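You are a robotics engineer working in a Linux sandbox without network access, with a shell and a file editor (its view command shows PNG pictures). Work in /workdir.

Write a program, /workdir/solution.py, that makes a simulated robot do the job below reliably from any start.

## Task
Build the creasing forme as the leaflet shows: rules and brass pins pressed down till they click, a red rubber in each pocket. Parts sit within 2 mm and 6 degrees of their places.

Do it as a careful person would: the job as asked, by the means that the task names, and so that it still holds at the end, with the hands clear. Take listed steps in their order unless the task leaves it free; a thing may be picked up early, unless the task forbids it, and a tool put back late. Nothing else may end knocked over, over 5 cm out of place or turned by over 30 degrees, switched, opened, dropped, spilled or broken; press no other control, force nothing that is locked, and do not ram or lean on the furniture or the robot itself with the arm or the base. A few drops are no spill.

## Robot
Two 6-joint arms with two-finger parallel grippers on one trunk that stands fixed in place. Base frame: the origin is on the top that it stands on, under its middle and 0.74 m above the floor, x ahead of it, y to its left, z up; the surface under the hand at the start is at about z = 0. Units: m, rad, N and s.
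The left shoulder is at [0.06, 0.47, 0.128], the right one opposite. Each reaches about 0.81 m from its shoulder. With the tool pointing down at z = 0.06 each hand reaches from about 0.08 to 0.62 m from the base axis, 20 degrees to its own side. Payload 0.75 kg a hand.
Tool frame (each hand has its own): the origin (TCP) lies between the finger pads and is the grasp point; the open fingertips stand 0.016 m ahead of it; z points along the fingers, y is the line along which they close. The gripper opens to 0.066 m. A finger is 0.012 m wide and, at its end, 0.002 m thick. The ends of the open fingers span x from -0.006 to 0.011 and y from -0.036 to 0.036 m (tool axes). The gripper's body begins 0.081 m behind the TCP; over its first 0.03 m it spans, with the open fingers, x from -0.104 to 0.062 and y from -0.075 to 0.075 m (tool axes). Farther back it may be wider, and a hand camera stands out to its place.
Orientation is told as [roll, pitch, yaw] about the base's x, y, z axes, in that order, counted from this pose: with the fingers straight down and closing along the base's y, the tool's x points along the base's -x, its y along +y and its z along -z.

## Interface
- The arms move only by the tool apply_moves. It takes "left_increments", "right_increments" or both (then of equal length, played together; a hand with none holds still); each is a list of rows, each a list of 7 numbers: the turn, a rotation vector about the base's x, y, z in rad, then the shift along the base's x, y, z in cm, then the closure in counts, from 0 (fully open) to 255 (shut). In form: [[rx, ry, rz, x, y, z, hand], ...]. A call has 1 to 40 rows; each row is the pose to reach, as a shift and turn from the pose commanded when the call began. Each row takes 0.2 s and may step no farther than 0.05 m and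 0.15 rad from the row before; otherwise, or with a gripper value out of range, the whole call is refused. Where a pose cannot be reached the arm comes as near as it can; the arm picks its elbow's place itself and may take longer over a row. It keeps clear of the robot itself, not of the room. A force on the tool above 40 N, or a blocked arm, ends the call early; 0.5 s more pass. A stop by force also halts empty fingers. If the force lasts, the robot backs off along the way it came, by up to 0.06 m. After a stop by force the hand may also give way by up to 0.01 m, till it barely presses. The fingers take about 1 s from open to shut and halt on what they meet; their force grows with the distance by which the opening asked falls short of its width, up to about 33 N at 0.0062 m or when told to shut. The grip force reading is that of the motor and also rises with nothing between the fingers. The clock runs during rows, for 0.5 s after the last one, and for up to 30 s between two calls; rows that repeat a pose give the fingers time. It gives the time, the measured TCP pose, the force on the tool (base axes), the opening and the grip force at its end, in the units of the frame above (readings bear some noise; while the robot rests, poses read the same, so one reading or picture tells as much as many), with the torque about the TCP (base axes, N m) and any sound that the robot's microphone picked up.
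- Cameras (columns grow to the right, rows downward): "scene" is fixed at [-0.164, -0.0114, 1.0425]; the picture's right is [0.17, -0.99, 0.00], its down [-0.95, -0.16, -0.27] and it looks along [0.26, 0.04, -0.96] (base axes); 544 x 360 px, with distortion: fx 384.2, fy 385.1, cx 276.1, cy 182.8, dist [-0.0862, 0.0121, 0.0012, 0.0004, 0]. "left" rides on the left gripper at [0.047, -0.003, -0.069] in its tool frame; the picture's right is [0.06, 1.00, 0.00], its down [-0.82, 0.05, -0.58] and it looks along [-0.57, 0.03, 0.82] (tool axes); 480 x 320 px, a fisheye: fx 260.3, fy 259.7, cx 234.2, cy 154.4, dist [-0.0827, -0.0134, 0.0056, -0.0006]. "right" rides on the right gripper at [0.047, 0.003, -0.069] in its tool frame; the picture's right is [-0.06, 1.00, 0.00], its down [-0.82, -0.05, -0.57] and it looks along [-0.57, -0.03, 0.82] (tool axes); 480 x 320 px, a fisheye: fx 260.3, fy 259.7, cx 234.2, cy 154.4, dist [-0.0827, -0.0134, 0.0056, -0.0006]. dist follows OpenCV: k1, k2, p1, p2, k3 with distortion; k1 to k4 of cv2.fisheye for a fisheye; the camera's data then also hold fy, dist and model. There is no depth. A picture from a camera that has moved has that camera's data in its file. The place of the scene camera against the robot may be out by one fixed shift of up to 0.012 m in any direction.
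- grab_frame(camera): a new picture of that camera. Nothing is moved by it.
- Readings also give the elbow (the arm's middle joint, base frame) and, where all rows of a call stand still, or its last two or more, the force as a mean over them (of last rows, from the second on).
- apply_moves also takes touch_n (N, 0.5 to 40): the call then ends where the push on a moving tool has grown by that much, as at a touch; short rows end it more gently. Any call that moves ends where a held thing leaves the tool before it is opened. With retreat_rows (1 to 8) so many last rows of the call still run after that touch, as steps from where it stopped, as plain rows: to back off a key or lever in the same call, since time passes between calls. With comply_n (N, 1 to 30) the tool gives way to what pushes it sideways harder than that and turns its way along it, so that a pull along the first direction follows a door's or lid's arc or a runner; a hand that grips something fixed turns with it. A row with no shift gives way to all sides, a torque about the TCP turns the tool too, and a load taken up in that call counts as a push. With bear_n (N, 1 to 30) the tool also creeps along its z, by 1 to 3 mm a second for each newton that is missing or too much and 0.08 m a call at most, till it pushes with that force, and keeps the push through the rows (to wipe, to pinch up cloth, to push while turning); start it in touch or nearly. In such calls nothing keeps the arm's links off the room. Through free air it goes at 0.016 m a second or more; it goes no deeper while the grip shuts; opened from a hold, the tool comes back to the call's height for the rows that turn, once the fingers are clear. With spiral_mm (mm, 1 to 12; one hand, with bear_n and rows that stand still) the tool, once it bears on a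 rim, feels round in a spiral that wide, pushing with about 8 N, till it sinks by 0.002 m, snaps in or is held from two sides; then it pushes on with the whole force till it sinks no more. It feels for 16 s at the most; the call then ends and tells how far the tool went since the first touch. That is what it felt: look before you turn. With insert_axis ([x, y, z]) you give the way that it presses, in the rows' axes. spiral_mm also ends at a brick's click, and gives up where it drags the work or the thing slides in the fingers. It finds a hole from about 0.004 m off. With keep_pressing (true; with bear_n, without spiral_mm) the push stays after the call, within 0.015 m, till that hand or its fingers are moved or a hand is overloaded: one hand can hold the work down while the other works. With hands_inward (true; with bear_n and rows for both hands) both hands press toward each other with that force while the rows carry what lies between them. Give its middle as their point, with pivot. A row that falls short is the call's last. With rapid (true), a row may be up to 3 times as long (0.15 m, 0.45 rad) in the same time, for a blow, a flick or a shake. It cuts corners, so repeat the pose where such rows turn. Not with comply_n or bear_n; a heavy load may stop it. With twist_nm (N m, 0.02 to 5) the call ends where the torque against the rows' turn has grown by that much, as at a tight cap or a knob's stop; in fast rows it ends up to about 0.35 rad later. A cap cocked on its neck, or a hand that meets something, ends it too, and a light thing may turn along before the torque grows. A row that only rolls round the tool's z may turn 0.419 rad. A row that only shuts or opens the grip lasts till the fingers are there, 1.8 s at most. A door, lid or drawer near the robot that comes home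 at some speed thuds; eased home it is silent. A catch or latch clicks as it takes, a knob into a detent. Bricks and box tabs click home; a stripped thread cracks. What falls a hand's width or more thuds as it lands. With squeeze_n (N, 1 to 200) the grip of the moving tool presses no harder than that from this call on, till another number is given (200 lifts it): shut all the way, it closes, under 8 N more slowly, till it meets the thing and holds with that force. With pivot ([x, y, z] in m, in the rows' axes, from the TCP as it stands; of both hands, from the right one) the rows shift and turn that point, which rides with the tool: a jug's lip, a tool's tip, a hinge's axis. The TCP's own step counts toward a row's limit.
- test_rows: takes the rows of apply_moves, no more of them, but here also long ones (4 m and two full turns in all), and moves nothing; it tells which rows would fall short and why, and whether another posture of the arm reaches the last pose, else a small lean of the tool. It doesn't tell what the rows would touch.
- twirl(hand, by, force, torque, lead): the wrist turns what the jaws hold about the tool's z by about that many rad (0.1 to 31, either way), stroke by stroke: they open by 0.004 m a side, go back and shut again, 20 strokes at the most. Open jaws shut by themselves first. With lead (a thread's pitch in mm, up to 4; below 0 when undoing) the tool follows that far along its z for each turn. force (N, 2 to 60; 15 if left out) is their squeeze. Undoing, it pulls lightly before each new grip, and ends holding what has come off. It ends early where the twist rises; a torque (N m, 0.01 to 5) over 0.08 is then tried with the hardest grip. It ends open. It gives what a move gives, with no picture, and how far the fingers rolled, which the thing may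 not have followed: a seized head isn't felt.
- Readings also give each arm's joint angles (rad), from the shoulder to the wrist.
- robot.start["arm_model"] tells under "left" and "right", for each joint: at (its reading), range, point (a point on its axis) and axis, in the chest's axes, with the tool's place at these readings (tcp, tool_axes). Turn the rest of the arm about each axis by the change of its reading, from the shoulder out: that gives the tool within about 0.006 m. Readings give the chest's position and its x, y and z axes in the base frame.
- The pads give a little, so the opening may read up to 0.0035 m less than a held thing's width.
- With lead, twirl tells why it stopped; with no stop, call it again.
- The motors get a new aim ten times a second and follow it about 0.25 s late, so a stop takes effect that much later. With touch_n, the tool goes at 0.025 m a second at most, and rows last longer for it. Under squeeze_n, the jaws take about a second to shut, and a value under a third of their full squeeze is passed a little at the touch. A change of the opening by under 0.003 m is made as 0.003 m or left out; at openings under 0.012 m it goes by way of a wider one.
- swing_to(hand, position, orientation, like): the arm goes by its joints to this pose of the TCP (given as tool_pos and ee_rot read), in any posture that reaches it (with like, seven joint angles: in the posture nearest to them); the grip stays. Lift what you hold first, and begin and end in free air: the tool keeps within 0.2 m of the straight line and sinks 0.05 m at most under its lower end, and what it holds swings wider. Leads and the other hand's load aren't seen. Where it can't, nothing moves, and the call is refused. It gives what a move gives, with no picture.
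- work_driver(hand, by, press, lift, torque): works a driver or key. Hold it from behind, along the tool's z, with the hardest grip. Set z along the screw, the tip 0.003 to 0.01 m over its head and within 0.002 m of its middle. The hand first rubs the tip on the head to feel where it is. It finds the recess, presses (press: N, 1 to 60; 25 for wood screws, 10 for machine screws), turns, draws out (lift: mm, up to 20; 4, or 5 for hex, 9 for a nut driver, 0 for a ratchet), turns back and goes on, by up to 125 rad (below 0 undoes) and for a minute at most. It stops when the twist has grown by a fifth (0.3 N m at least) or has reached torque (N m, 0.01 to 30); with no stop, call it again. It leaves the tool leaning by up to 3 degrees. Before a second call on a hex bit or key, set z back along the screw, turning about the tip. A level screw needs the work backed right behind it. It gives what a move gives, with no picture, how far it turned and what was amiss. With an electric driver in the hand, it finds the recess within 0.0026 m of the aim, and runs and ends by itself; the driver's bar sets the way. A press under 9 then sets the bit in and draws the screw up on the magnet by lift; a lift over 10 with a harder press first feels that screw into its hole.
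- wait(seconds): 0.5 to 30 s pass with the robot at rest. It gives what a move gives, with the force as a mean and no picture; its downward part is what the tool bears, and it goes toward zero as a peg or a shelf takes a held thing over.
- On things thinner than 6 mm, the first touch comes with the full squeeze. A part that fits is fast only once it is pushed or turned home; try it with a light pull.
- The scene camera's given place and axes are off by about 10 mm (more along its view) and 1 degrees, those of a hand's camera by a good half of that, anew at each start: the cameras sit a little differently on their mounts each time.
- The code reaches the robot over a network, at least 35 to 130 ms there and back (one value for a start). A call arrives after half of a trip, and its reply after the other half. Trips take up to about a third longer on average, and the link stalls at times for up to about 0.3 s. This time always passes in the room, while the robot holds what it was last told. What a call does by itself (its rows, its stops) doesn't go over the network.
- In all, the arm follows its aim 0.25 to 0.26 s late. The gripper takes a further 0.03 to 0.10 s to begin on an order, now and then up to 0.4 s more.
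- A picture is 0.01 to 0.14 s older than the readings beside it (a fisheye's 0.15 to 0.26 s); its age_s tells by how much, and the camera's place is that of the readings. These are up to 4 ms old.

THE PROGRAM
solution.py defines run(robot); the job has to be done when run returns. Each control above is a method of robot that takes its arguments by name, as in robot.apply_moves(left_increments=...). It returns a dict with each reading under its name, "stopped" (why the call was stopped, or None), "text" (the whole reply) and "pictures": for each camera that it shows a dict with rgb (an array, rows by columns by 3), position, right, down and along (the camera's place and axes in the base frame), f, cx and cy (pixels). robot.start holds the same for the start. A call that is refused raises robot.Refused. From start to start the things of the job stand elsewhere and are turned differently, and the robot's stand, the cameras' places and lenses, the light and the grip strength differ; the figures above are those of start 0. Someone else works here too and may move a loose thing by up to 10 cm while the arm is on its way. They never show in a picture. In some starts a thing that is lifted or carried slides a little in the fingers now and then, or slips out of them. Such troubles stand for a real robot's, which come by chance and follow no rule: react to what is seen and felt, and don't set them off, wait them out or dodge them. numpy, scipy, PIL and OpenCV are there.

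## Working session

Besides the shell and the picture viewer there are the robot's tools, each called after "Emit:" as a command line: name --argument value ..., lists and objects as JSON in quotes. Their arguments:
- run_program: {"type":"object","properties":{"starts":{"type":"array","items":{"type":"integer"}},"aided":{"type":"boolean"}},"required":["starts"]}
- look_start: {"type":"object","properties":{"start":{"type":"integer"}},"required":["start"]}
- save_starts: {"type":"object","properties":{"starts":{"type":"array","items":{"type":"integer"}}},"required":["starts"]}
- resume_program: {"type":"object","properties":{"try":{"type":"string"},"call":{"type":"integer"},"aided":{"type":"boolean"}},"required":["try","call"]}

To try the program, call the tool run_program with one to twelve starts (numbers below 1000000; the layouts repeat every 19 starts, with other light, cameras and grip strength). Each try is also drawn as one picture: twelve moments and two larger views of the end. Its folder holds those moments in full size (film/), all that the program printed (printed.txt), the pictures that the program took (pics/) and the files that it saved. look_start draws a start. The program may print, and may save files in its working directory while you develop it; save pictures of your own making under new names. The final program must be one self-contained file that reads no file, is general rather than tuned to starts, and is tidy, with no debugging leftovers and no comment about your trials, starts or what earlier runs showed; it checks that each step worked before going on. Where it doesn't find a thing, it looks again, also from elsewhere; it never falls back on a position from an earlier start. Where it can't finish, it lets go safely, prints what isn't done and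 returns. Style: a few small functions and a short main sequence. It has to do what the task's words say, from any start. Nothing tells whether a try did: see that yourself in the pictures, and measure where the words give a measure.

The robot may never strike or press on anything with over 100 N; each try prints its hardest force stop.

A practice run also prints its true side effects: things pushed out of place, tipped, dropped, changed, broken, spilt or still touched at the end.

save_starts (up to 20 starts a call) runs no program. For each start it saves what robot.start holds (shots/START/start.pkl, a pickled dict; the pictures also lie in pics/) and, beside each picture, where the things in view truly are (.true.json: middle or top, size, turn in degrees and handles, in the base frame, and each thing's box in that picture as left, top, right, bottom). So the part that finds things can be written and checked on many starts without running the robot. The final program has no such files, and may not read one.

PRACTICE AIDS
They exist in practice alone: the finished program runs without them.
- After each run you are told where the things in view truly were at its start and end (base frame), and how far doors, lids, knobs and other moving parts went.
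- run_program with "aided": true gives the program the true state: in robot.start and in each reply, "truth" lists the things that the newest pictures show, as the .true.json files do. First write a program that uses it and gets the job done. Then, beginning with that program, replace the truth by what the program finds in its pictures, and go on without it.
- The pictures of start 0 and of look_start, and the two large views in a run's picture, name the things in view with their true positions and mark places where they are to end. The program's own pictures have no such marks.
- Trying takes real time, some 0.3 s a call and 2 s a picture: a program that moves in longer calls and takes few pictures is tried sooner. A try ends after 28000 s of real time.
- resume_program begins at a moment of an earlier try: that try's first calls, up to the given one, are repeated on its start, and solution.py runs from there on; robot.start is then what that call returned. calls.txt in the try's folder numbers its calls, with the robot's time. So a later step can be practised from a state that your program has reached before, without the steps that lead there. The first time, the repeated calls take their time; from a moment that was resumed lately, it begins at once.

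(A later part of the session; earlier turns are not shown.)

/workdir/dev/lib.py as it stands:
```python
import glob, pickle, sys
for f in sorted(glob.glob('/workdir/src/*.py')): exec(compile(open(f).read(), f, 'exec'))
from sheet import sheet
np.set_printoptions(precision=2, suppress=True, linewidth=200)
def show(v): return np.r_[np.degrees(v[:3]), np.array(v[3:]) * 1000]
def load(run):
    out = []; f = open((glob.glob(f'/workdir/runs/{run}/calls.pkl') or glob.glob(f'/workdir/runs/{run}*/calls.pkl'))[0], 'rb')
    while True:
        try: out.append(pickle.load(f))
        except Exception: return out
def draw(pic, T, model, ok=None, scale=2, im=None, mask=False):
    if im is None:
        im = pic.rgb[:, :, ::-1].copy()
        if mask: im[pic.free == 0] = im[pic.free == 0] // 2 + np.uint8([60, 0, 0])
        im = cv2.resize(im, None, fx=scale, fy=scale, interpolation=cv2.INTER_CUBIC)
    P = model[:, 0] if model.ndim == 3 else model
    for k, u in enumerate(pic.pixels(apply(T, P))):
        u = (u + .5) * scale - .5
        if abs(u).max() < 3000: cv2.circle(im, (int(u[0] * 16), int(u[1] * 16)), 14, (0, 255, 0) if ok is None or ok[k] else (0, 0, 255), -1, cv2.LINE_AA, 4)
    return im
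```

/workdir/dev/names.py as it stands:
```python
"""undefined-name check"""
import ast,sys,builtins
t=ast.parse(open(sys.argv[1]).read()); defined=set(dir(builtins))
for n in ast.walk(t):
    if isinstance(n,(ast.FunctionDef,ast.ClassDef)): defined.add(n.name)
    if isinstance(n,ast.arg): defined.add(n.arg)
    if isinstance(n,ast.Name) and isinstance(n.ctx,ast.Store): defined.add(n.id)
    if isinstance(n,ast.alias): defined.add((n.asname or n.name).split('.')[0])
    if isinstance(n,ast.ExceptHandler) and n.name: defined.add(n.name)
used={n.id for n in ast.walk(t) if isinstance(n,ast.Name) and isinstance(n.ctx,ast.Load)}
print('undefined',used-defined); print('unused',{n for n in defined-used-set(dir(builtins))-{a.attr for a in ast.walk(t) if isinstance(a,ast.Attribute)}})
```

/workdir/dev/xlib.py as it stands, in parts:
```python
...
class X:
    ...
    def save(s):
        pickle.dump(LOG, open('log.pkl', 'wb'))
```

```bash
cd /workdir && sed -n 290,540p src/50_work.py; cat src/60_main.py
```

```text
                       [-3.0, 0.5, -1.7, 1, 1, 0.0, 0.8, -1.1, 4, -0.6],
                       [-3.0, 0.0, -2.8, 0, 1, 0.0, 0.0, -0.4, 5, -1.8],
                       [1.5, 0.0, -3.2, 0, 1, 1.3, 0.0, -0.3, 3, -1.8],
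                       [1.2, 0.0, -4.2, 0, 0, 1.0, 0.0, -0.9, 4, -1.5]])
RUBBER_ENTRY = np.array([[-2.0, -2.0, 2.0, 1, 1, 0.0, 0.0, 0.0, 0, 0.0],
                         [-2.0, -2.0, -1.8, 1, 1, 0.0, 0.0, -0.3, 3, -0.7],
                         [0.7, 0.7, -2.8, 1, 1, 0.4, 0.4, -0.7, 3, -1.4],
                         [0.3, 0.3, -3.2, 0, 0, 0.2, 0.2, -1.5, 4, -1.2]])
PIN_ENTRY = np.array([[0.0, -3.0, 2.0, 1, 1, 0.0, 0.0, 0.0, 0, 0.0],
                      [0.0, -3.0, -2.5, 1, 1, 0.0, 0.0, -1.0, 3, -1.2],
                      [0.0, -0.5, -4.0, 1, 1, 0.0, 0.4, -2.5, 4, -2.2],
                      [0.0, 0.3, -3.8, 0, 0, 0.0, 0.2, -2.5, 6, -1.2]])
DEEPEST = -4.8
PIN_AIMS, PIN_SWAYS = (0, 0, 2, 0, -2, 0), (1.4, -2.8, -1.4, 4.2, 1.4, -2.8)


def tilted(arm, mouth, way, step):
    """The tool pose for a step of an entry. The columns of way point along, across and up, toward the leading corner."""
    corner = way @ (arm.load.size * [0.5, 0.5, 0])
    roll, pitch = np.cross([0, 0, 1], way.T[1::-1]) * (arm.load.tilt * step[3:5])[:, None]
    return tool_for(arm, mouth @ pose(pitch, corner + way @ step[:3] * MM) @ pose(roll) @ at(*-corner))


def ways_in(arm, forme, mouth):
    """The ways within reach to lead the held part into a mouth, best first: toward the shoulder, or for a pin off the leaflet."""
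    frame, found = forme.pose[arm] @ mouth, []
    inward = np.where((arm.shoulder - frame[:3, 3]) @ frame[:3, :2] > 0, 1, -1)
    ways = [np.diag([*inward * signs, 1]) for signs in product((0,) if arm.load is PIN else (1, -1), (1, -1))]
    if arm.load is PIN:
        ways.sort(key=lambda way: overhang(tilted(arm, mouth, way, RULE_ENTRY[0])) // (10 * MM))
    for way in ways:
        T = tilted(arm, frame, way, RULE_ENTRY[0])
        joints = arm.solve(at(z=12 * MM) @ T, arm.want)
        if joints is not None and joints[2] > STRETCHED:
            awkward = joints[2] < min(0.8, arm.want[2] - 0.1) or arm.crowding(T) > 18 * MM
            found.append((awkward, arm.crowding(T) // (6 * MM), len(found), way))
    if not found:
        raise Trouble(f'the {arm.load.name} cannot be tilted at its seat')
    return [way for awkward, _, _, way in sorted(found) if awkward == min(found)[0]]


def enter(arm, forme, mouth, attempt):
    """Leads the held part into the mouth of its seat; at some later attempts, by another corner."""
    ways, stages = ways_in(arm, forme, mouth), {RUBBER: RUBBER_ENTRY, PIN: PIN_ENTRY}.get(arm.load, RULE_ENTRY)
    way = ways[(0, 0, 1, 0, 2, 0)[attempt] % len(ways)]
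    corner, lower = way @ (arm.load.size * [0.5, 0.5, 0]), 0
    approach(arm, forme, tilted(arm, mouth, way, stages[0]), (12, 6, 1))
    say('  enter', attempt, len(ways), np.diag(way)[:2], 'q2 %.2f' % arm.joints[2], 'miss')
    for start, end in zip(stages, stages[1:]):
        steps, rolled, upright = np.linspace(start, end, int(end[8]) + 1)[1:], end[3] == 1, not end[4]
        for steps in (steps, steps[len(steps) // 2:]):
            frame = forme.pose[arm] @ mouth
            targets = [at(z=-lower * MM) @ tilted(arm, frame, way, step) for step in steps]
            arm.follow(targets, steps[:, 5:8] @ (frame[:3, :3] @ way).T, apply(frame, corner),
                       dead=(0.03 * rolled, 0.012 if upright else 0.03))
            sight(arm, forme)
            along, across, up = (apply(foot_of(arm, forme.pose[arm] @ mouth), corner) - corner) @ way / MM
            say('    stage', np.array([along, across, up]), 'low %.1f' % lower, truth_near(arm))
            if max(along, across) > 3.5:
                raise Trouble('the corner slid over the seat')
            if DEEPEST < up < end[9] or upright:
                break
            lower = np.clip(lower + up - np.clip(up, DEEPEST + 1, end[9] - 0.7), -2.5, 2.5)
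        if up > end[9] and not rolled:
            raise Trouble('the corner does not sink into the seat')


def press(arm, forme, where, point, limits, sways=()):
    """Presses down toward a tool pose in small steps, no harder than needed or than the limits for the way and its end,
    till something clicks. Gives the height that was left. The pose and the point pressed are in the forme's frame.
    Where it sticks on the way, it first shifts by each of the sways (mm, along the tool's x)."""
    force, least, sways = 1.5, np.inf, list(sways)
    while True:
        high = gap(forme.pose[arm] @ where, arm.tool)[5]
        stuck, least = least - high < 0.7 * MM, min(least, high)
        down = int(least < (3.5 if limits[1] else 6) * MM)
        if stuck and sways and not down and force > 3:
            where = at(*unit(where[:2, 0]) * sways.pop(0) * MM * (1 if least > 7 * MM else 0.5)) @ where
        else:
            force = 1.4 * force + 1 if stuck else max(force, down * min(5.5, limits[1]))
        target = forme.pose[arm] @ where
        say('      push %.1f high %.1f sw %d' % (force, high * 1000, len(sways)), show(gap(at(), inv(target) @ arm.tool))[3:5], arm.heard, truth_near(arm))
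        if arm.clicked or force > limits[down] or high < -4 * MM:
            break
        arm.want = arm.turned = arm.joints
        arm.follow([at(z=max(high - 2.5 * MM, -0.5 * MM)) @ target], [[0, 0, -force]], apply(forme.pose[arm], point), (0, 0))
        if high > 7 * MM:
            sight(arm, forme)
    say('  pushed %.1f left %.1f' % (force, least * 1000), arm.heard, truth_near(arm))
    arm.relax()
    return max(least, high - 1 * MM)


def look_over(arm, forme, beside):
    arm.rise(22 * MM)
    arm.go(forme.pose[arm] @ tool_for(arm, beside @ at(z=22 * MM)))
    check_hold(arm, sight(arm, forme))


def bring_over(arm, forme, seat, turn):
    """Brings the held part to the place beside a seat, and makes sure of how it sits in the fingers."""
    beside = tipped(arm, seat.beside @ at(yaw=turn))
    arm.travel(forme.pose[arm] @ tool_for(arm, beside @ at(z=35 * MM)))
    sight(arm, forme, wide=True)
    if not holds(arm):
        raise Trouble(f'the {arm.load.name} is no longer held')
    tamp(arm, forme, beside)
    look_over(arm, forme, beside)


def make_ready(arm, forme, seat, turn, grip, anew):
    """Brings the held part over a seat, and takes it anew if it sits badly in the fingers."""
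    bring_over(arm, forme, seat, turn)
    off = gap(grip @ at(z=FINGERTIP), inv(arm.held) @ at(z=FINGERTIP))
    say('  off', show(off))
    if anew or np.linalg.norm(off[:3]) > 9.5 * DEG or np.hypot(*off[3:5]) > 0.4 * arm.load.size[0] or not -3.5 * MM < off[5] < 2.5 * MM:
        regrip(arm, forme, stand(arm, forme, seat, turn), grip)
        look_over(arm, forme, seat.beside @ at(yaw=turn))


def insert(arm, forme, seat, turn, attempt):
    """Leads the held part into a seat and pushes it down; a rule or pin that binds on the way is pressed home once let go."""
    aside, sways = (PIN_AIMS[attempt] * MM, PIN_SWAYS) if arm.load is PIN else (0, ())
    mouth, depth = seat.pose @ at(yaw=turn) @ at(x=aside), arm.load.size[2] - arm.load.proud
    enter(arm, forme, mouth, attempt)
    limits, enough = ((4, 4), 1.4 * MM) if arm.load is RUBBER else ((6, 18 * (seat.goal is seat)), depth - 5 * MM)
    seat.high = press(arm, forme, tool_for(arm, mouth @ at(z=-depth)), mouth[:3, 3], limits, sways)
    if seat.high > enough:
        raise Trouble(f'the {arm.load.name} does not go down')


def place(arm, forme, seat, turn, grip):
    """Tries a few times to put the held part in a seat of the forme; tells whether that worked."""
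    arm.heard = ''
    for attempt in range(6):
        try:
            arm.rise(30 * MM if attempt else 55 * MM)
            make_ready(arm, forme, seat, turn, grip, attempt == 3)
            insert(arm, forme, seat, turn, attempt)
        except Trouble:
            if not arm.clicked:
                if holds(arm):
                    continue
                raise
        let_go(arm)
        seat.full, seat.fast = True, arm.clicked or seat.kind is RUBBER and seat.goal is seat
        arm.rise(HOVER)
        say('  placed', attempt, arm.heard, truth_near(arm, (forme.pose[arm] @ seat.pose)[:3, 3]))
        return True
    return False


def press_home(arms, forme, seat, along):
    """Presses a part down with the shut fingertips, so far along it from its middle; tells whether it stands in its seat."""
    top = seat.top @ at(x=along * seat.kind.size[0])
    options = [(lean / 10 + 2 * np.cos(turn * DEG) ** 2, arm, top @ tips_at(0, lean * DEG, turn * DEG) @ at(x=-5 * MM * (lean > 0)))
               for arm in arms for lean in (0, 12, 24, 35) for turn in range(0, 360, 30)]
    _, arm, where = min(options, key=lambda o: o[0] + strain(o[1], forme, forme.pose[o[1]] @ o[2]))
    arm.open_to(3 * MM)
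    arm.travel(forme.pose[arm] @ at(z=35 * MM) @ where)
    arm.heard = ''
    sight(arm, forme, wide=True)
    approach(arm, forme, where, (13,))
    say('  home', along, arm.side)
    try:
        left = press(arm, forme, where, top[:3, 3], (20 if seat.kind is PIN else 10, 30))
        seat.high = max(left, 0)
        return abs(left) < 3.5 * MM
    finally:
        seat.fast = arm.clicked
        arm.rise(HOVER)


# ---------------------------------------------------------------- setting a fallen rule upright

def flat_grip(kind, turn):
    """The tool's pose, in the frame of a rule's face, to hold it near one end by the edges, or a short one by the ends."""
    if kind is SHORT:
        return tips_at(kind.size[1], 0, turn + 90 * DEG)
    return at(yaw=turn) @ at(x=-min(kind.size[0] / 2 - 4 * MM, 28 * MM)) @ tips_at(kind.size[1], 0)


def pick_lying(arm, forme, rule):
    """Takes a fallen rule with the fingertips on what it lies on. Another time, it is taken the other way round."""
    grip = min((flat_grip(rule.kind, turn) for turn in (0, np.pi)), key=lambda grip: strain(arm, forme, rule.pose[arm] @ grip))
    arm.failed_at.append(rule.pose[arm] @ grip)
    arm.open_to(width_in(rule.kind.face @ grip, rule.kind) + 9 * MM)
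    arm.travel(at(z=HOVER) @ levelled(rule.pose[arm]) @ grip)
    arm.heard = ''
    for wide in (True, False):
        sight(arm, rule, wide)
        arm.go(at(z=22 * MM) @ levelled(rule.pose[arm]) @ grip)
    sight(arm, forme, wide=True)
    floor = inv(forme.pose[arm]) @ at(z=-BOARD_TOP - 5 * MM) @ levelled(rule.pose[arm]) @ grip
    press(arm, forme, floor, floor[:3, 3], (6, 6))
    close_on(arm, rule.kind, arm.tool @ inv(rule.kind.face @ grip), rule.kind.face @ grip)
    arm.rise(0.1)
    say('  up', arm.opening, truth_near(arm))


def offer(giver, forme, facing, ways):
    """Holds a rule out aslant over the forme, in the easiest of these ways, a face toward one arm and the top toward the other."""
    top = at(*forme.pose[giver][:2, 3], 0.13, np.pi * (facing.shoulder[1] < 0)) @ pose((45 * DEG, 0, 0))
    giver.held = min((giver.held @ way for way in ways), key=lambda held: strain(giver, forme, top @ inv(held)))
    giver.travel(top @ inv(giver.held))
    sight(giver, forme, wide=True)
    say('  offered', giver.joints, giver.opening, truth_near(giver))
    if not holds(giver):
        raise Trouble(f'the {giver.load.name} is no longer held')
    return inv(forme.pose[giver]) @ giver.tool @ giver.held


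def take_over(taker, forme, top, grip):
    """Takes the rule that the other hand offers, with its top at this pose in the forme's frame."""
    giver, where = taker.other, top @ grip
    taker.open_to(width_in(grip, giver.load) + 16 * MM)
    taker.travel(forme.pose[taker] @ where @ at(z=-60 * MM))
    sight(taker, forme, wide=True)
    approach(taker, forme, where, (22, 0), -where[:3, 2])
    say('  taking', taker.joints, truth_near(taker))
    close_on(taker, giver.load, forme.pose[taker] @ top, grip)
    let_go(giver, 12 * MM)
    giver.go(giver.tool @ at(z=-50 * MM), step=12 * MM)
    say('  handed', taker.opening, truth_near(taker))


def hand_over(giver, forme):
    """Turns a rule that is held flat the other way up and passes it to the other hand; gives that hand's move to a seat."""
    kind, seat = giver.load, Seat(giver.load, 0, 0)
    seat.top = offer(giver, forme, giver, [pose((0, np.pi, 0), (0, 0, -kind.size[2]))])
    moves = [best_move([giver.other], forme, forme, [seat], target) for target in forme.seats_for(kind) if not target.full]
    move = min(moves, key=lambda move: move.cost)
    if move.arm is None:
        raise Trouble(f'the {kind.name} cannot be handed over')
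    take_over(move.arm, forme, seat.top @ at(yaw=move.turn), at(z=-1 * MM) @ move.grip)
    return move


def hand_back(giver, forme):
    """Passes a rule that was just picked from its seat to the other hand, which holds it flat."""
    top = offer(giver, forme, giver.other, [at(), at(yaw=np.pi)])
    grip = giver.load.face @ at(z=-4 * MM) @ flat_grip(giver.load, np.pi * (inv(giver.held)[0, 3] < 0))
    take_over(giver.other, forme, top, grip)


# ---------------------------------------------------------------- the job

def find_forme(arms, forme):
    def confirm(arm, rough):
        calibrate(arm, forme, rough)
        calibrate(arm.other, forme, rough)
        if (abs(gap(*forme.anchor.values())) > doubt_of(15, 80)).any():
            forme.anchor.clear()
            raise Trouble('the two hands see the forme differently')

    search(arms, forme.name, lambda pic: spot_boards(pic, forme.size), confirm)


def find_rubber(arms):
    def confirm(arm, rough):
        rubber = survey_loose(arm, LooseRubber(), rough)
        if np.linalg.norm((rubber.pose[arm][:3, 3] - arm.shoulder)[:2]) < 0.148:
            rubber = survey_loose(arm, rubber, draw_out(arm, rubber))
        return rubber

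    return search(arms, RUBBER.name, spot_rubbers, confirm)


def find_rack(arms, forme, racks, kind):
    """The rack that the next part of this kind comes from. If it seems to have none left, it is looked over once more."""
    rack = next(rack for rack in racks if rack.seats_for(kind))

    def confirm(arm, rough):
        if survey(arm, racks, rough) is not rack:
            raise Trouble('that is the other rack')
        if not any(seat.full for seat in rack.seats_for(kind)):
            pic = arm.look()
            for seat in rack.seats_for(kind):
                leans = [rack.pose[arm] @ at(*seat.pose[:3, 1] * lean * MM) for lean in np.arange(-4.5, 5, 1.5)]
                seat.full = any((filled(pic, inv(pic.pose) @ T, seat) or 0) > 0.4 for T in leans)

    if not rack.pose or not any(seat.full for seat in rack.seats_for(kind)):
        rack.pose.clear()
        search(arms, rack.name, lambda pic: spot_boards(pic, rack.size, [board for board in [forme] + racks if board.pose]), confirm)
    return rack


def fetch(move):
    """Picks the part of a move. If that fails, the pose is avoided from then on, and a loose source is looked for anew."""
    try:
        pick(move.arm, move.source, move.seat, move.turn, move.grip)
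    except Trouble:
        move.arm.failed_at.append(move.source.place_for(move.arm) @ move.seat.top @ at(yaw=move.turn) @ move.grip)
        if not move.source.fixed:
            move.source.pose.clear()
        raise


def deliver(forme, move, goal):
    """Puts the held part in the seat of its move or, failing that, in an easier one, from where it can be taken on."""
    arm, grip = move.arm, move.grip
    empty = [(*best_turn(arm, forme, forme, seat, grip, True), seat) for seat in forme.seats_for(goal.kind) if not seat.full]
    others = sorted((way for way in empty if way[0] < 5 and way[2] is not move.target), key=lambda way: way[0])
    for _, turn, seat in ([(0, move.target_turn, move.target)] + others[:1]) * 2:
        seat.goal = goal
        if place(arm, forme, seat, turn, grip):
            return
        say('  GAVE UP at', seat.pose[:2, 3] * 1000)
        arm.failed_at.append(forme.pose[arm] @ seat.top @ at(yaw=turn) @ grip)
    arm.rise(30 * MM)
    tamp(arm, forme, seat.beside @ at(yaw=turn))
    raise Trouble(f'the {goal.kind.name} does not go in')


def set_down(forme, move, goal):
    """Stands the held pin beside the seat of its move, from where it is taken on; failing that, puts it in."""
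    move.target.goal = goal
    for _ in range(2):
        with suppress(Trouble):
            move.arm.rise(55 * MM)
            bring_over(move.arm, forme, move.target, move.target_turn)
            stand(move.arm, forme, move.target, move.target_turn)
        if not move.arm.load:
            return
    deliver(forme, move, goal)


def carry(forme, move, goal):
    """Brings a part one seat or spot farther. One that leaves the fingers over a seat is next felt for in that seat."""
    if move.arm is None:
        raise Trouble(f'no {goal.kind.name} can be brought to its place')
    say(move.seat.kind.name, [(move.arm.side, round(float(move.cost), 1), round(np.degrees(np.arccos(-move.grip[2, 2]))), move.target.pose[:2, 3] * 1000)], goal is move.target, move.arm.reply.get('clock'))
    finish = set_down if goal.kind is PIN and move.seat not in forme.spots and changes_grip(forme, move, goal) else deliver
    if not move.arm.load:
        fetch(move)
    try:
        if goal.kind is not RUBBER:
            pull_out(move.arm, move.source)
        finish(forme, move, goal)
    except Trouble:
        say('LOST?', move.arm.opening, move.arm.heard, truth_lost(move.arm, move.seat.kind))
        for board in (forme, move.source) if move.arm.load else ():
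            for seat in board.seats_for(goal.kind):
                seat.full |= np.linalg.norm(gap(board.pose[move.arm] @ seat.top, move.arm.tool)[3:5]) < 18 * MM
        raise


def make_fast(arms, forme, seat):
    """Presses on a rule or pin that has not clicked: on its middle, and if it stands well there, on its ends."""
    for along in {RUBBER: (), PIN: (0,)}.get(seat.kind, (0, 0.35, -0.35)):
        with suppress(Trouble):
            if not press_home(arms, forme, seat, along):
                break
        if seat.fast:
            break


def find_fallen(arms, forme, racks, kind):
    """If a rule of this kind is missing, looks for it where the last mishap was, unless it has been tried for too often."""
    missing = sum(seat.full for board in [forme] + racks for seat in board.seats_for(kind)) < len(forme.seats_for(kind))
    if kind in RULES and missing and forme.mishap is not None and forme.retrieved.count(kind) < 4:
        with suppress(Trouble):
            return survey_loose(nearest_arm(arms, forme.mishap), LyingRule(kind, forme.mishap), forme.mishap)
    return None


def bring_next(arms, forme, racks, kind):
    """Brings one more part to the forme, a fallen one first."""
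    fallen = find_fallen(arms, forme, racks, kind)
    if fallen:
        arm = next(iter(fallen.pose))
        forme.retrieved.append(kind)
        pick_lying(arm, forme, fallen)
        move = hand_over(arm, forme)
        goal = move.target
    else:
        goal, move = plan(arms, forme, find_rubber(arms) if kind is RUBBER else find_rack(arms, forme, racks, kind), kind)
    carry(forme, move, goal)


def see_to(arms, forme, seat):
    """Presses a loose part home, or else sets it in anew; a rule that had fallen and goes down but won't click, the other way up."""
    goal = seat if seat.goal.full else seat.goal
    if goal is seat:
        make_fast(arms, forme, seat)
    if seat.fast:
        return
    move = best_move(arms, forme, forme, [seat], goal)
    if move.arm and goal is seat and seat.kind in forme.retrieved and seat.high < 2 * MM:
        fetch(move)
        move.arm.rise(0.1)
        seat.full = not holds(move.arm)
        hand_back(move.arm, forme)
        move = hand_over(move.arm.other, forme)
        goal = move.target
    carry(forme, move, goal)


def next_step(arms, forme, racks, kind):
    """Finds the forme, or sees to a part that stands loose in it, or else brings the next one."""
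    loose = [seat for seat in forme.spots + forme.seats_for(kind) if seat.full and not seat.fast]
    if len(forme.anchor) < len(arms):
        find_forme(arms, forme)
    elif loose:
        see_to(arms, forme, loose[0])
    else:
        bring_next(arms, forme, racks, kind)


def clear_away(arms):
    """Lowers what the hands hold to the boards' height, lets go of it, and takes them off the work."""
    for arm in arms:
        with suppress(Trouble):
            if holds(arm):
                arm.go(at(z=min(BOARD_TOP - foot_of(arm, at())[2, 3], 0)) @ arm.tool, step=10 * MM)
        for _ in range(3):
            with suppress(Trouble):
                if arm.load:
                    let_go(arm)
                if not arm.parked:
                    arm.rise(HOVER)
                    arm.park()


def fit_all(arms, forme, racks, kind):
    """Fits the parts of one kind, starting afresh after each mishap."""
    for _ in range(20):
        checkpoint(arms, [forme] + racks)
        try:
            next_step(arms, forme, racks, kind)
        except Trouble as trouble:
            print(f'Starting afresh: {trouble}.')
            forme.mishap = next((levelled(arm.tool) for arm in arms if arm.load), forme.mishap)
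            clear_away(arms)
        if all(seat.fast for seat in forme.seats_for(kind)):
            return True
    return False


def run(robot):
    arms = [Arm(robot, side) for side in ('left', 'right')]
    arms[0].other, arms[1].other = arms[::-1]
    forme, racks = make_boards()
    for kind in RULES + [RUBBER, PIN]:
        if not fit_all(arms, forme, racks, kind):
            break
    clear_away(arms)
    missing = [seat.kind.name for seat in forme.seats if not seat.fast]
    print('Not fitted: ' + ', '.join(missing) + '.' if missing else 'The forme is built.')
    say('END', missing, final_truth(arms))
```

```bash
cd /workdir && cp -r src src_v13 && ls runs/053_start2285 | head; ls runs/053_start2285/pics | head -50 | tr '\n' ' '; ls dev; sed -n 25,70p runs/053_start2285/calls.txt | cut -c1-120
```

```text
calls.pkl
calls.txt
film
film.png
out.txt
pics
printed.txt
solution.py
000_left.json 000_left.png 000_right.json 000_right.png 000_scene.json 000_scene.png 004_scene.json 004_scene.png 006_right.json 006_right.png 009_right.json 009_right.png 010_right.json 010_right.png 013_right.json 013_right.png 016_right.json 016_right.png 018_right.json 018_right.png 022_left.json 022_left.png 025_left.json 025_left.png 026_left.json 026_left.png 029_left.json 029_left.png 032_left.json 032_left.png 034_left.json 034_left.png 037_scene.json 037_scene.png 039_right.json 039_right.png 042_right.json 042_right.png 044_right.json 044_right.png 046_right.json 046_right.png 048_right.json 048_right.png 050_right.json 050_right.png 055_scene.json 055_scene.png 057_right.json 057_right.png X0.pkl
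an2.py
an3.py
an4.py
an5.py
ba1.py
ba2.py
ba3.py
body.py
calls.py
cam.py
coarse.pkl
coarse.py
devi.py
drop.py
drop2.py
e10.py
e11.py
e12.py
e13.py
e14.py
e15.py
e16.py
e17.py
e18.py
e3.py
e4.py
e5.py
e6.py
e7.py
e8.py
e9.py
ends.py
ent.py
f_T.pkl
final.sh
fing.py
fing2.py
fing3.py
fitv.py
fore.py
fr1.py
fr2.py
fr3.py
fs.py
fs2.py
glare.py
h2285.py
harness.py
ho.py
holdp.py
holds.py
holdt.py
holdv.py
hv.py
idf.py
idf2.py
kin.py
lean.py
lib.py
lo.py
ly.py
main1.py
mk.sh
names.py
o.sh
pab.py
pd.pkl
pd.py
pe.py
pinab.py
pine.py
pine2.py
pinm.py
pins.py
pinst.py
pinv.py
prof.py
psheet.py
pst.py
pstat.py
pt.py
pv2.py
pway.py
qstat.py
rb.py
rb2.py
rub404.pkl
seq.py
sheet.py
slip.py
st.py
state.py
stg.py
strip.py
sub.py
sum.sh
surv.py
surv2.py
surv3.py
sw.py
sw2.py
t1.py
t2.py
t3.py
t4.py
t5.py
t6.py
t7.py
t8.py
track.py
xlib.py
xlib2.py
zoom.py
25 83.8 s apply_moves
26 84.0 s grab_frame
27 87.5 s apply_moves
28 87.6 s grab_frame
29 90.0 s apply_moves
30 90.1 s grab_frame
31 104.8 s apply_moves
32 104.9 s grab_frame
33 106.3 s apply_moves
34 106.4 s grab_frame
35 107.7 s apply_moves
36 107.8 s grab_frame
37 109.0 s apply_moves
38 109.1 s grab_frame
39 110.3 s apply_moves
40 110.4 s grab_frame
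41 112.3 s apply_moves
42 117.3 s apply_moves
43 117.4 s grab_frame
44 119.9 s apply_moves
45 120.0 s grab_frame
46 134.6 s apply_moves
47 134.7 s grab_frame
48 136.1 s apply_moves
49 136.2 s grab_frame
50 137.4 s apply_moves
51 137.5 s grab_frame
52 138.7 s apply_moves
53 138.8 s grab_frame
54 140.7 s apply_moves
55 145.3 s apply_moves
56 145.4 s grab_frame
57 147.9 s apply_moves
58 148.0 s grab_frame
59 162.9 s apply_moves
60 163.0 s grab_frame
61 164.4 s apply_moves
62 164.5 s grab_frame
63 165.7 s apply_moves
64 165.8 s grab_frame
65 167.0 s apply_moves
66 167.1 s grab_frame
67 168.4 s apply_moves
68 168.5 s grab_frame
69 169.4 s apply_moves
70 171.2 s apply_moves
```

```bash
cd /workdir && for r in runs/05[0-3]_start* runs/04[6-9]_start*; do [ -f $r/out.txt ] && echo $r $(grep -h "sight rack" $r/out.txt | awk '{for(i=1;i<=NF;i++) if($i=="rules"){s+=$(i+2);n++}} END{if(n) printf "%d %.2f", n, s/n}') $(grep -c "was not seen" $r/out.txt); done | awk 'NF>2' | head -60
```

```text
runs/050_start1162 12 0.78 0
runs/050_start1176 4 0.92 0
runs/050_start1183 9 0.83 0
runs/050_start1203 5 0.66 0
runs/051_start1901 65 0.78 0
runs/051_start1903 60 0.80 2
runs/051_start1906 62 0.78 0
runs/051_start1908 66 0.77 0
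runs/051_start1910 64 0.80 0
runs/051_start1912 63 0.80 0
runs/051_start1913 61 0.84 0
runs/051_start1914 61 0.81 0
runs/051_start1915 61 0.82 0
runs/051_start1916 63 0.80 0
runs/051_start1917 60 0.88 0
runs/053_start2283 12 0.75 0
runs/053_start2285 40 0.53 6
runs/053_start2286 12 0.81 0
runs/053_start2296 12 0.85 0
runs/053_start2304 14 0.81 0
runs/046_start953 4 0.75 0
runs/046_start955 9 0.80 0
runs/046_start963 8 0.82 0
runs/046_start966 4 0.76 0
runs/047_start969 62 0.79 0
runs/047_start971 63 0.75 0
runs/047_start972 61 0.82 0
runs/047_start973 61 0.83 0
runs/047_start974 61 0.81 0
runs/047_start975 119 0.87 0
runs/047_start976 61 0.80 0
runs/047_start978 60 0.80 0
runs/047_start980 60 0.85 0
runs/047_start982 60 0.75 0
runs/047_start987 62 0.81 0
runs/047_start993 62 0.85 0
runs/048_start1140 63 0.81 0
runs/048_start1141 60 0.81 0
runs/048_start1143 67 0.84 2
runs/048_start1145 61 0.82 2
runs/048_start1146 60 0.84 0
runs/048_start1149 62 0.79 0
runs/048_start1152 60 0.77 0
runs/048_start1156 123 0.89 0
runs/048_start1157 62 0.83 0
runs/048_start1164 113 0.88 0
runs/048_start1165 64 0.83 0
runs/048_start1184 64 0.81 2
runs/049_start1160 4 1.00 0
runs/049_start1162 12 0.78 0
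runs/049_start1175 5 0.92 0
runs/049_start1176 8 0.89 0
runs/049_start1183 12 0.83 0
runs/049_start1203 14 0.66 2
```

```bash
cd /workdir && python3 -c "
from PIL import Image
d='runs/053_start2285/pics/'
ims=[Image.open(d+n+'_right.png').convert('RGB') for n in ('039','042','044','046','048','050')]
W=Image.new('RGB',(480*3,640))
for i,m in enumerate(ims): W.paste(m,(480*(i%3),320*(i//3)))
W.save('/tmp/v.png')"; cat dev/fitv.py | head -40
```

```text
"""fitv.py RUN i j k ... -> v/a.png: whole hand pictures with the board's fitted model"""
import sys; sys.path.insert(0,'/workdir/dev')
from lib import *
forme,racks=make_boards(); B={b.name:b for b in [forme]+racks+[LooseRubber()]}; K={k.name:k for k in RULES+[PIN,RUBBER]}
want=[int(a) for a in sys.argv[2:]]; i=-1; ims=[]; lab=[]; c=0
for n,k,r in load(sys.argv[1]):
    if n!='note': i+=1
    if n=='grab_frame': pic=Picture(r['pictures'][k['camera']])
    if n=='note' and k['what']=='sight':
      if not want: print(i,k['board'],k['fit']['hits'].sum(),round(k['fit']['share'],2),k['load'])
      if i in want:
        b=B[k['board']]
        for s,f in zip(b.seats,k['full']): s.full=f
        T=k['fit']['pose']; im=draw(pic,T,outline(RUBBER.corners,T) if b.name=='rubber' else b.model(),None if b.name=='rubber' else k['fit']['hits'],2)
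        if k['load']:
            H=inv(k['camera'])@k['held']; m=outline(K[k['load']].corners,H); im=draw(pic,H,m,np.zeros(len(m),bool),2,im)
        ims.append(im); lab.append(i)
if want: sheet(ims,'/workdir/v/a.png',2,1,lab)
```

View /tmp/v.png

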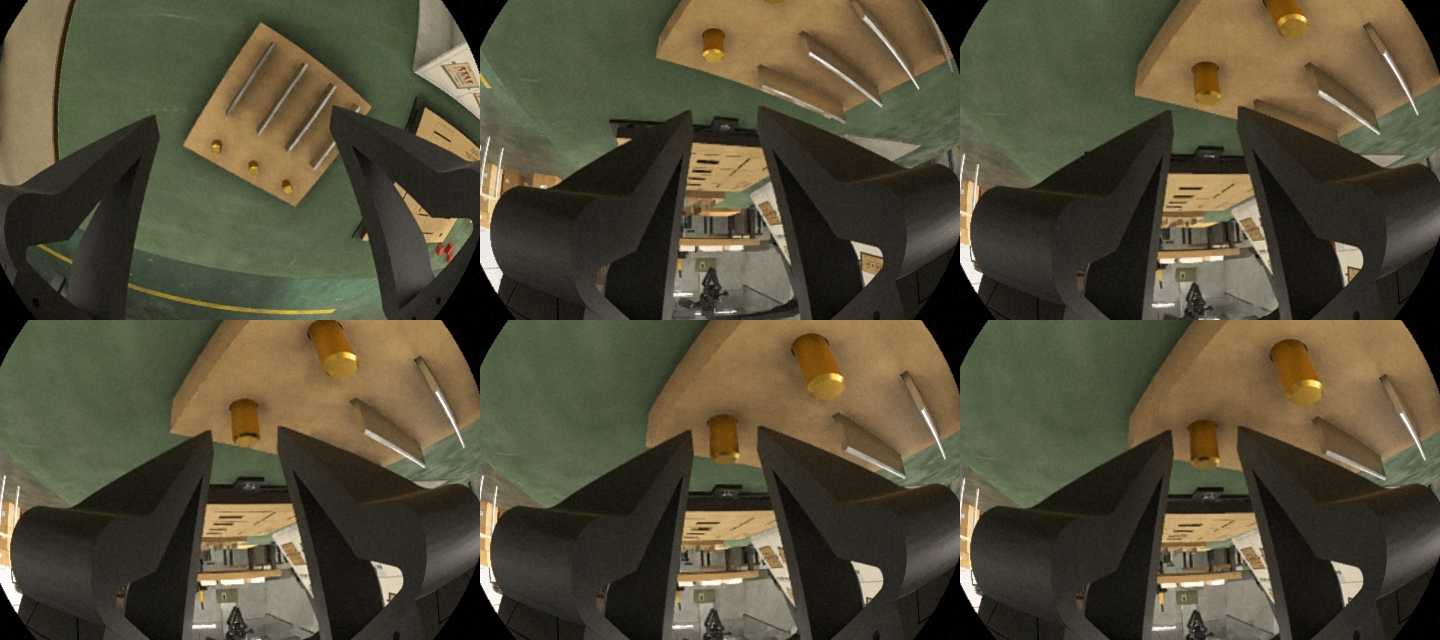

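```bash
cd /workdir && cat dev/mk.sh dev/final.sh dev/sum.sh && dev/mk.sh && wc -l solution.py
```

```text
#!/bin/bash
cd /workdir; cat src/*.py dev/harness.py "$@" > solution.py; python3 -c "import ast;ast.parse(open('solution.py').read())"
#!/bin/bash
cd /workdir; cat src/*.py | grep -v -E '^\s*(say|note|checkpoint|brief)\(' > solution.py; python3 dev/names.py solution.py; wc -l solution.py; awk 'length>140' solution.py | wc -l
#!/bin/bash
for d in /workdir/runs/$1_*; do echo "== ${d##*/} homes $(grep -c '^  home' $d/out.txt) relays $(grep -c '\] False' $d/out.txt) regrips $(grep -A1 '^  off' $d/out.txt | grep -c closed)"; grep -n -e ^END -e GAVE -e ^TROUBLE -e '^LOST' -e '\* .*stopped' -e '\* .*reach' -e thud $d/out.txt | sed "s, ej:.*,," | cut -c1-${2:-150} | head -${3:-12}; done
1613 solution.py
```

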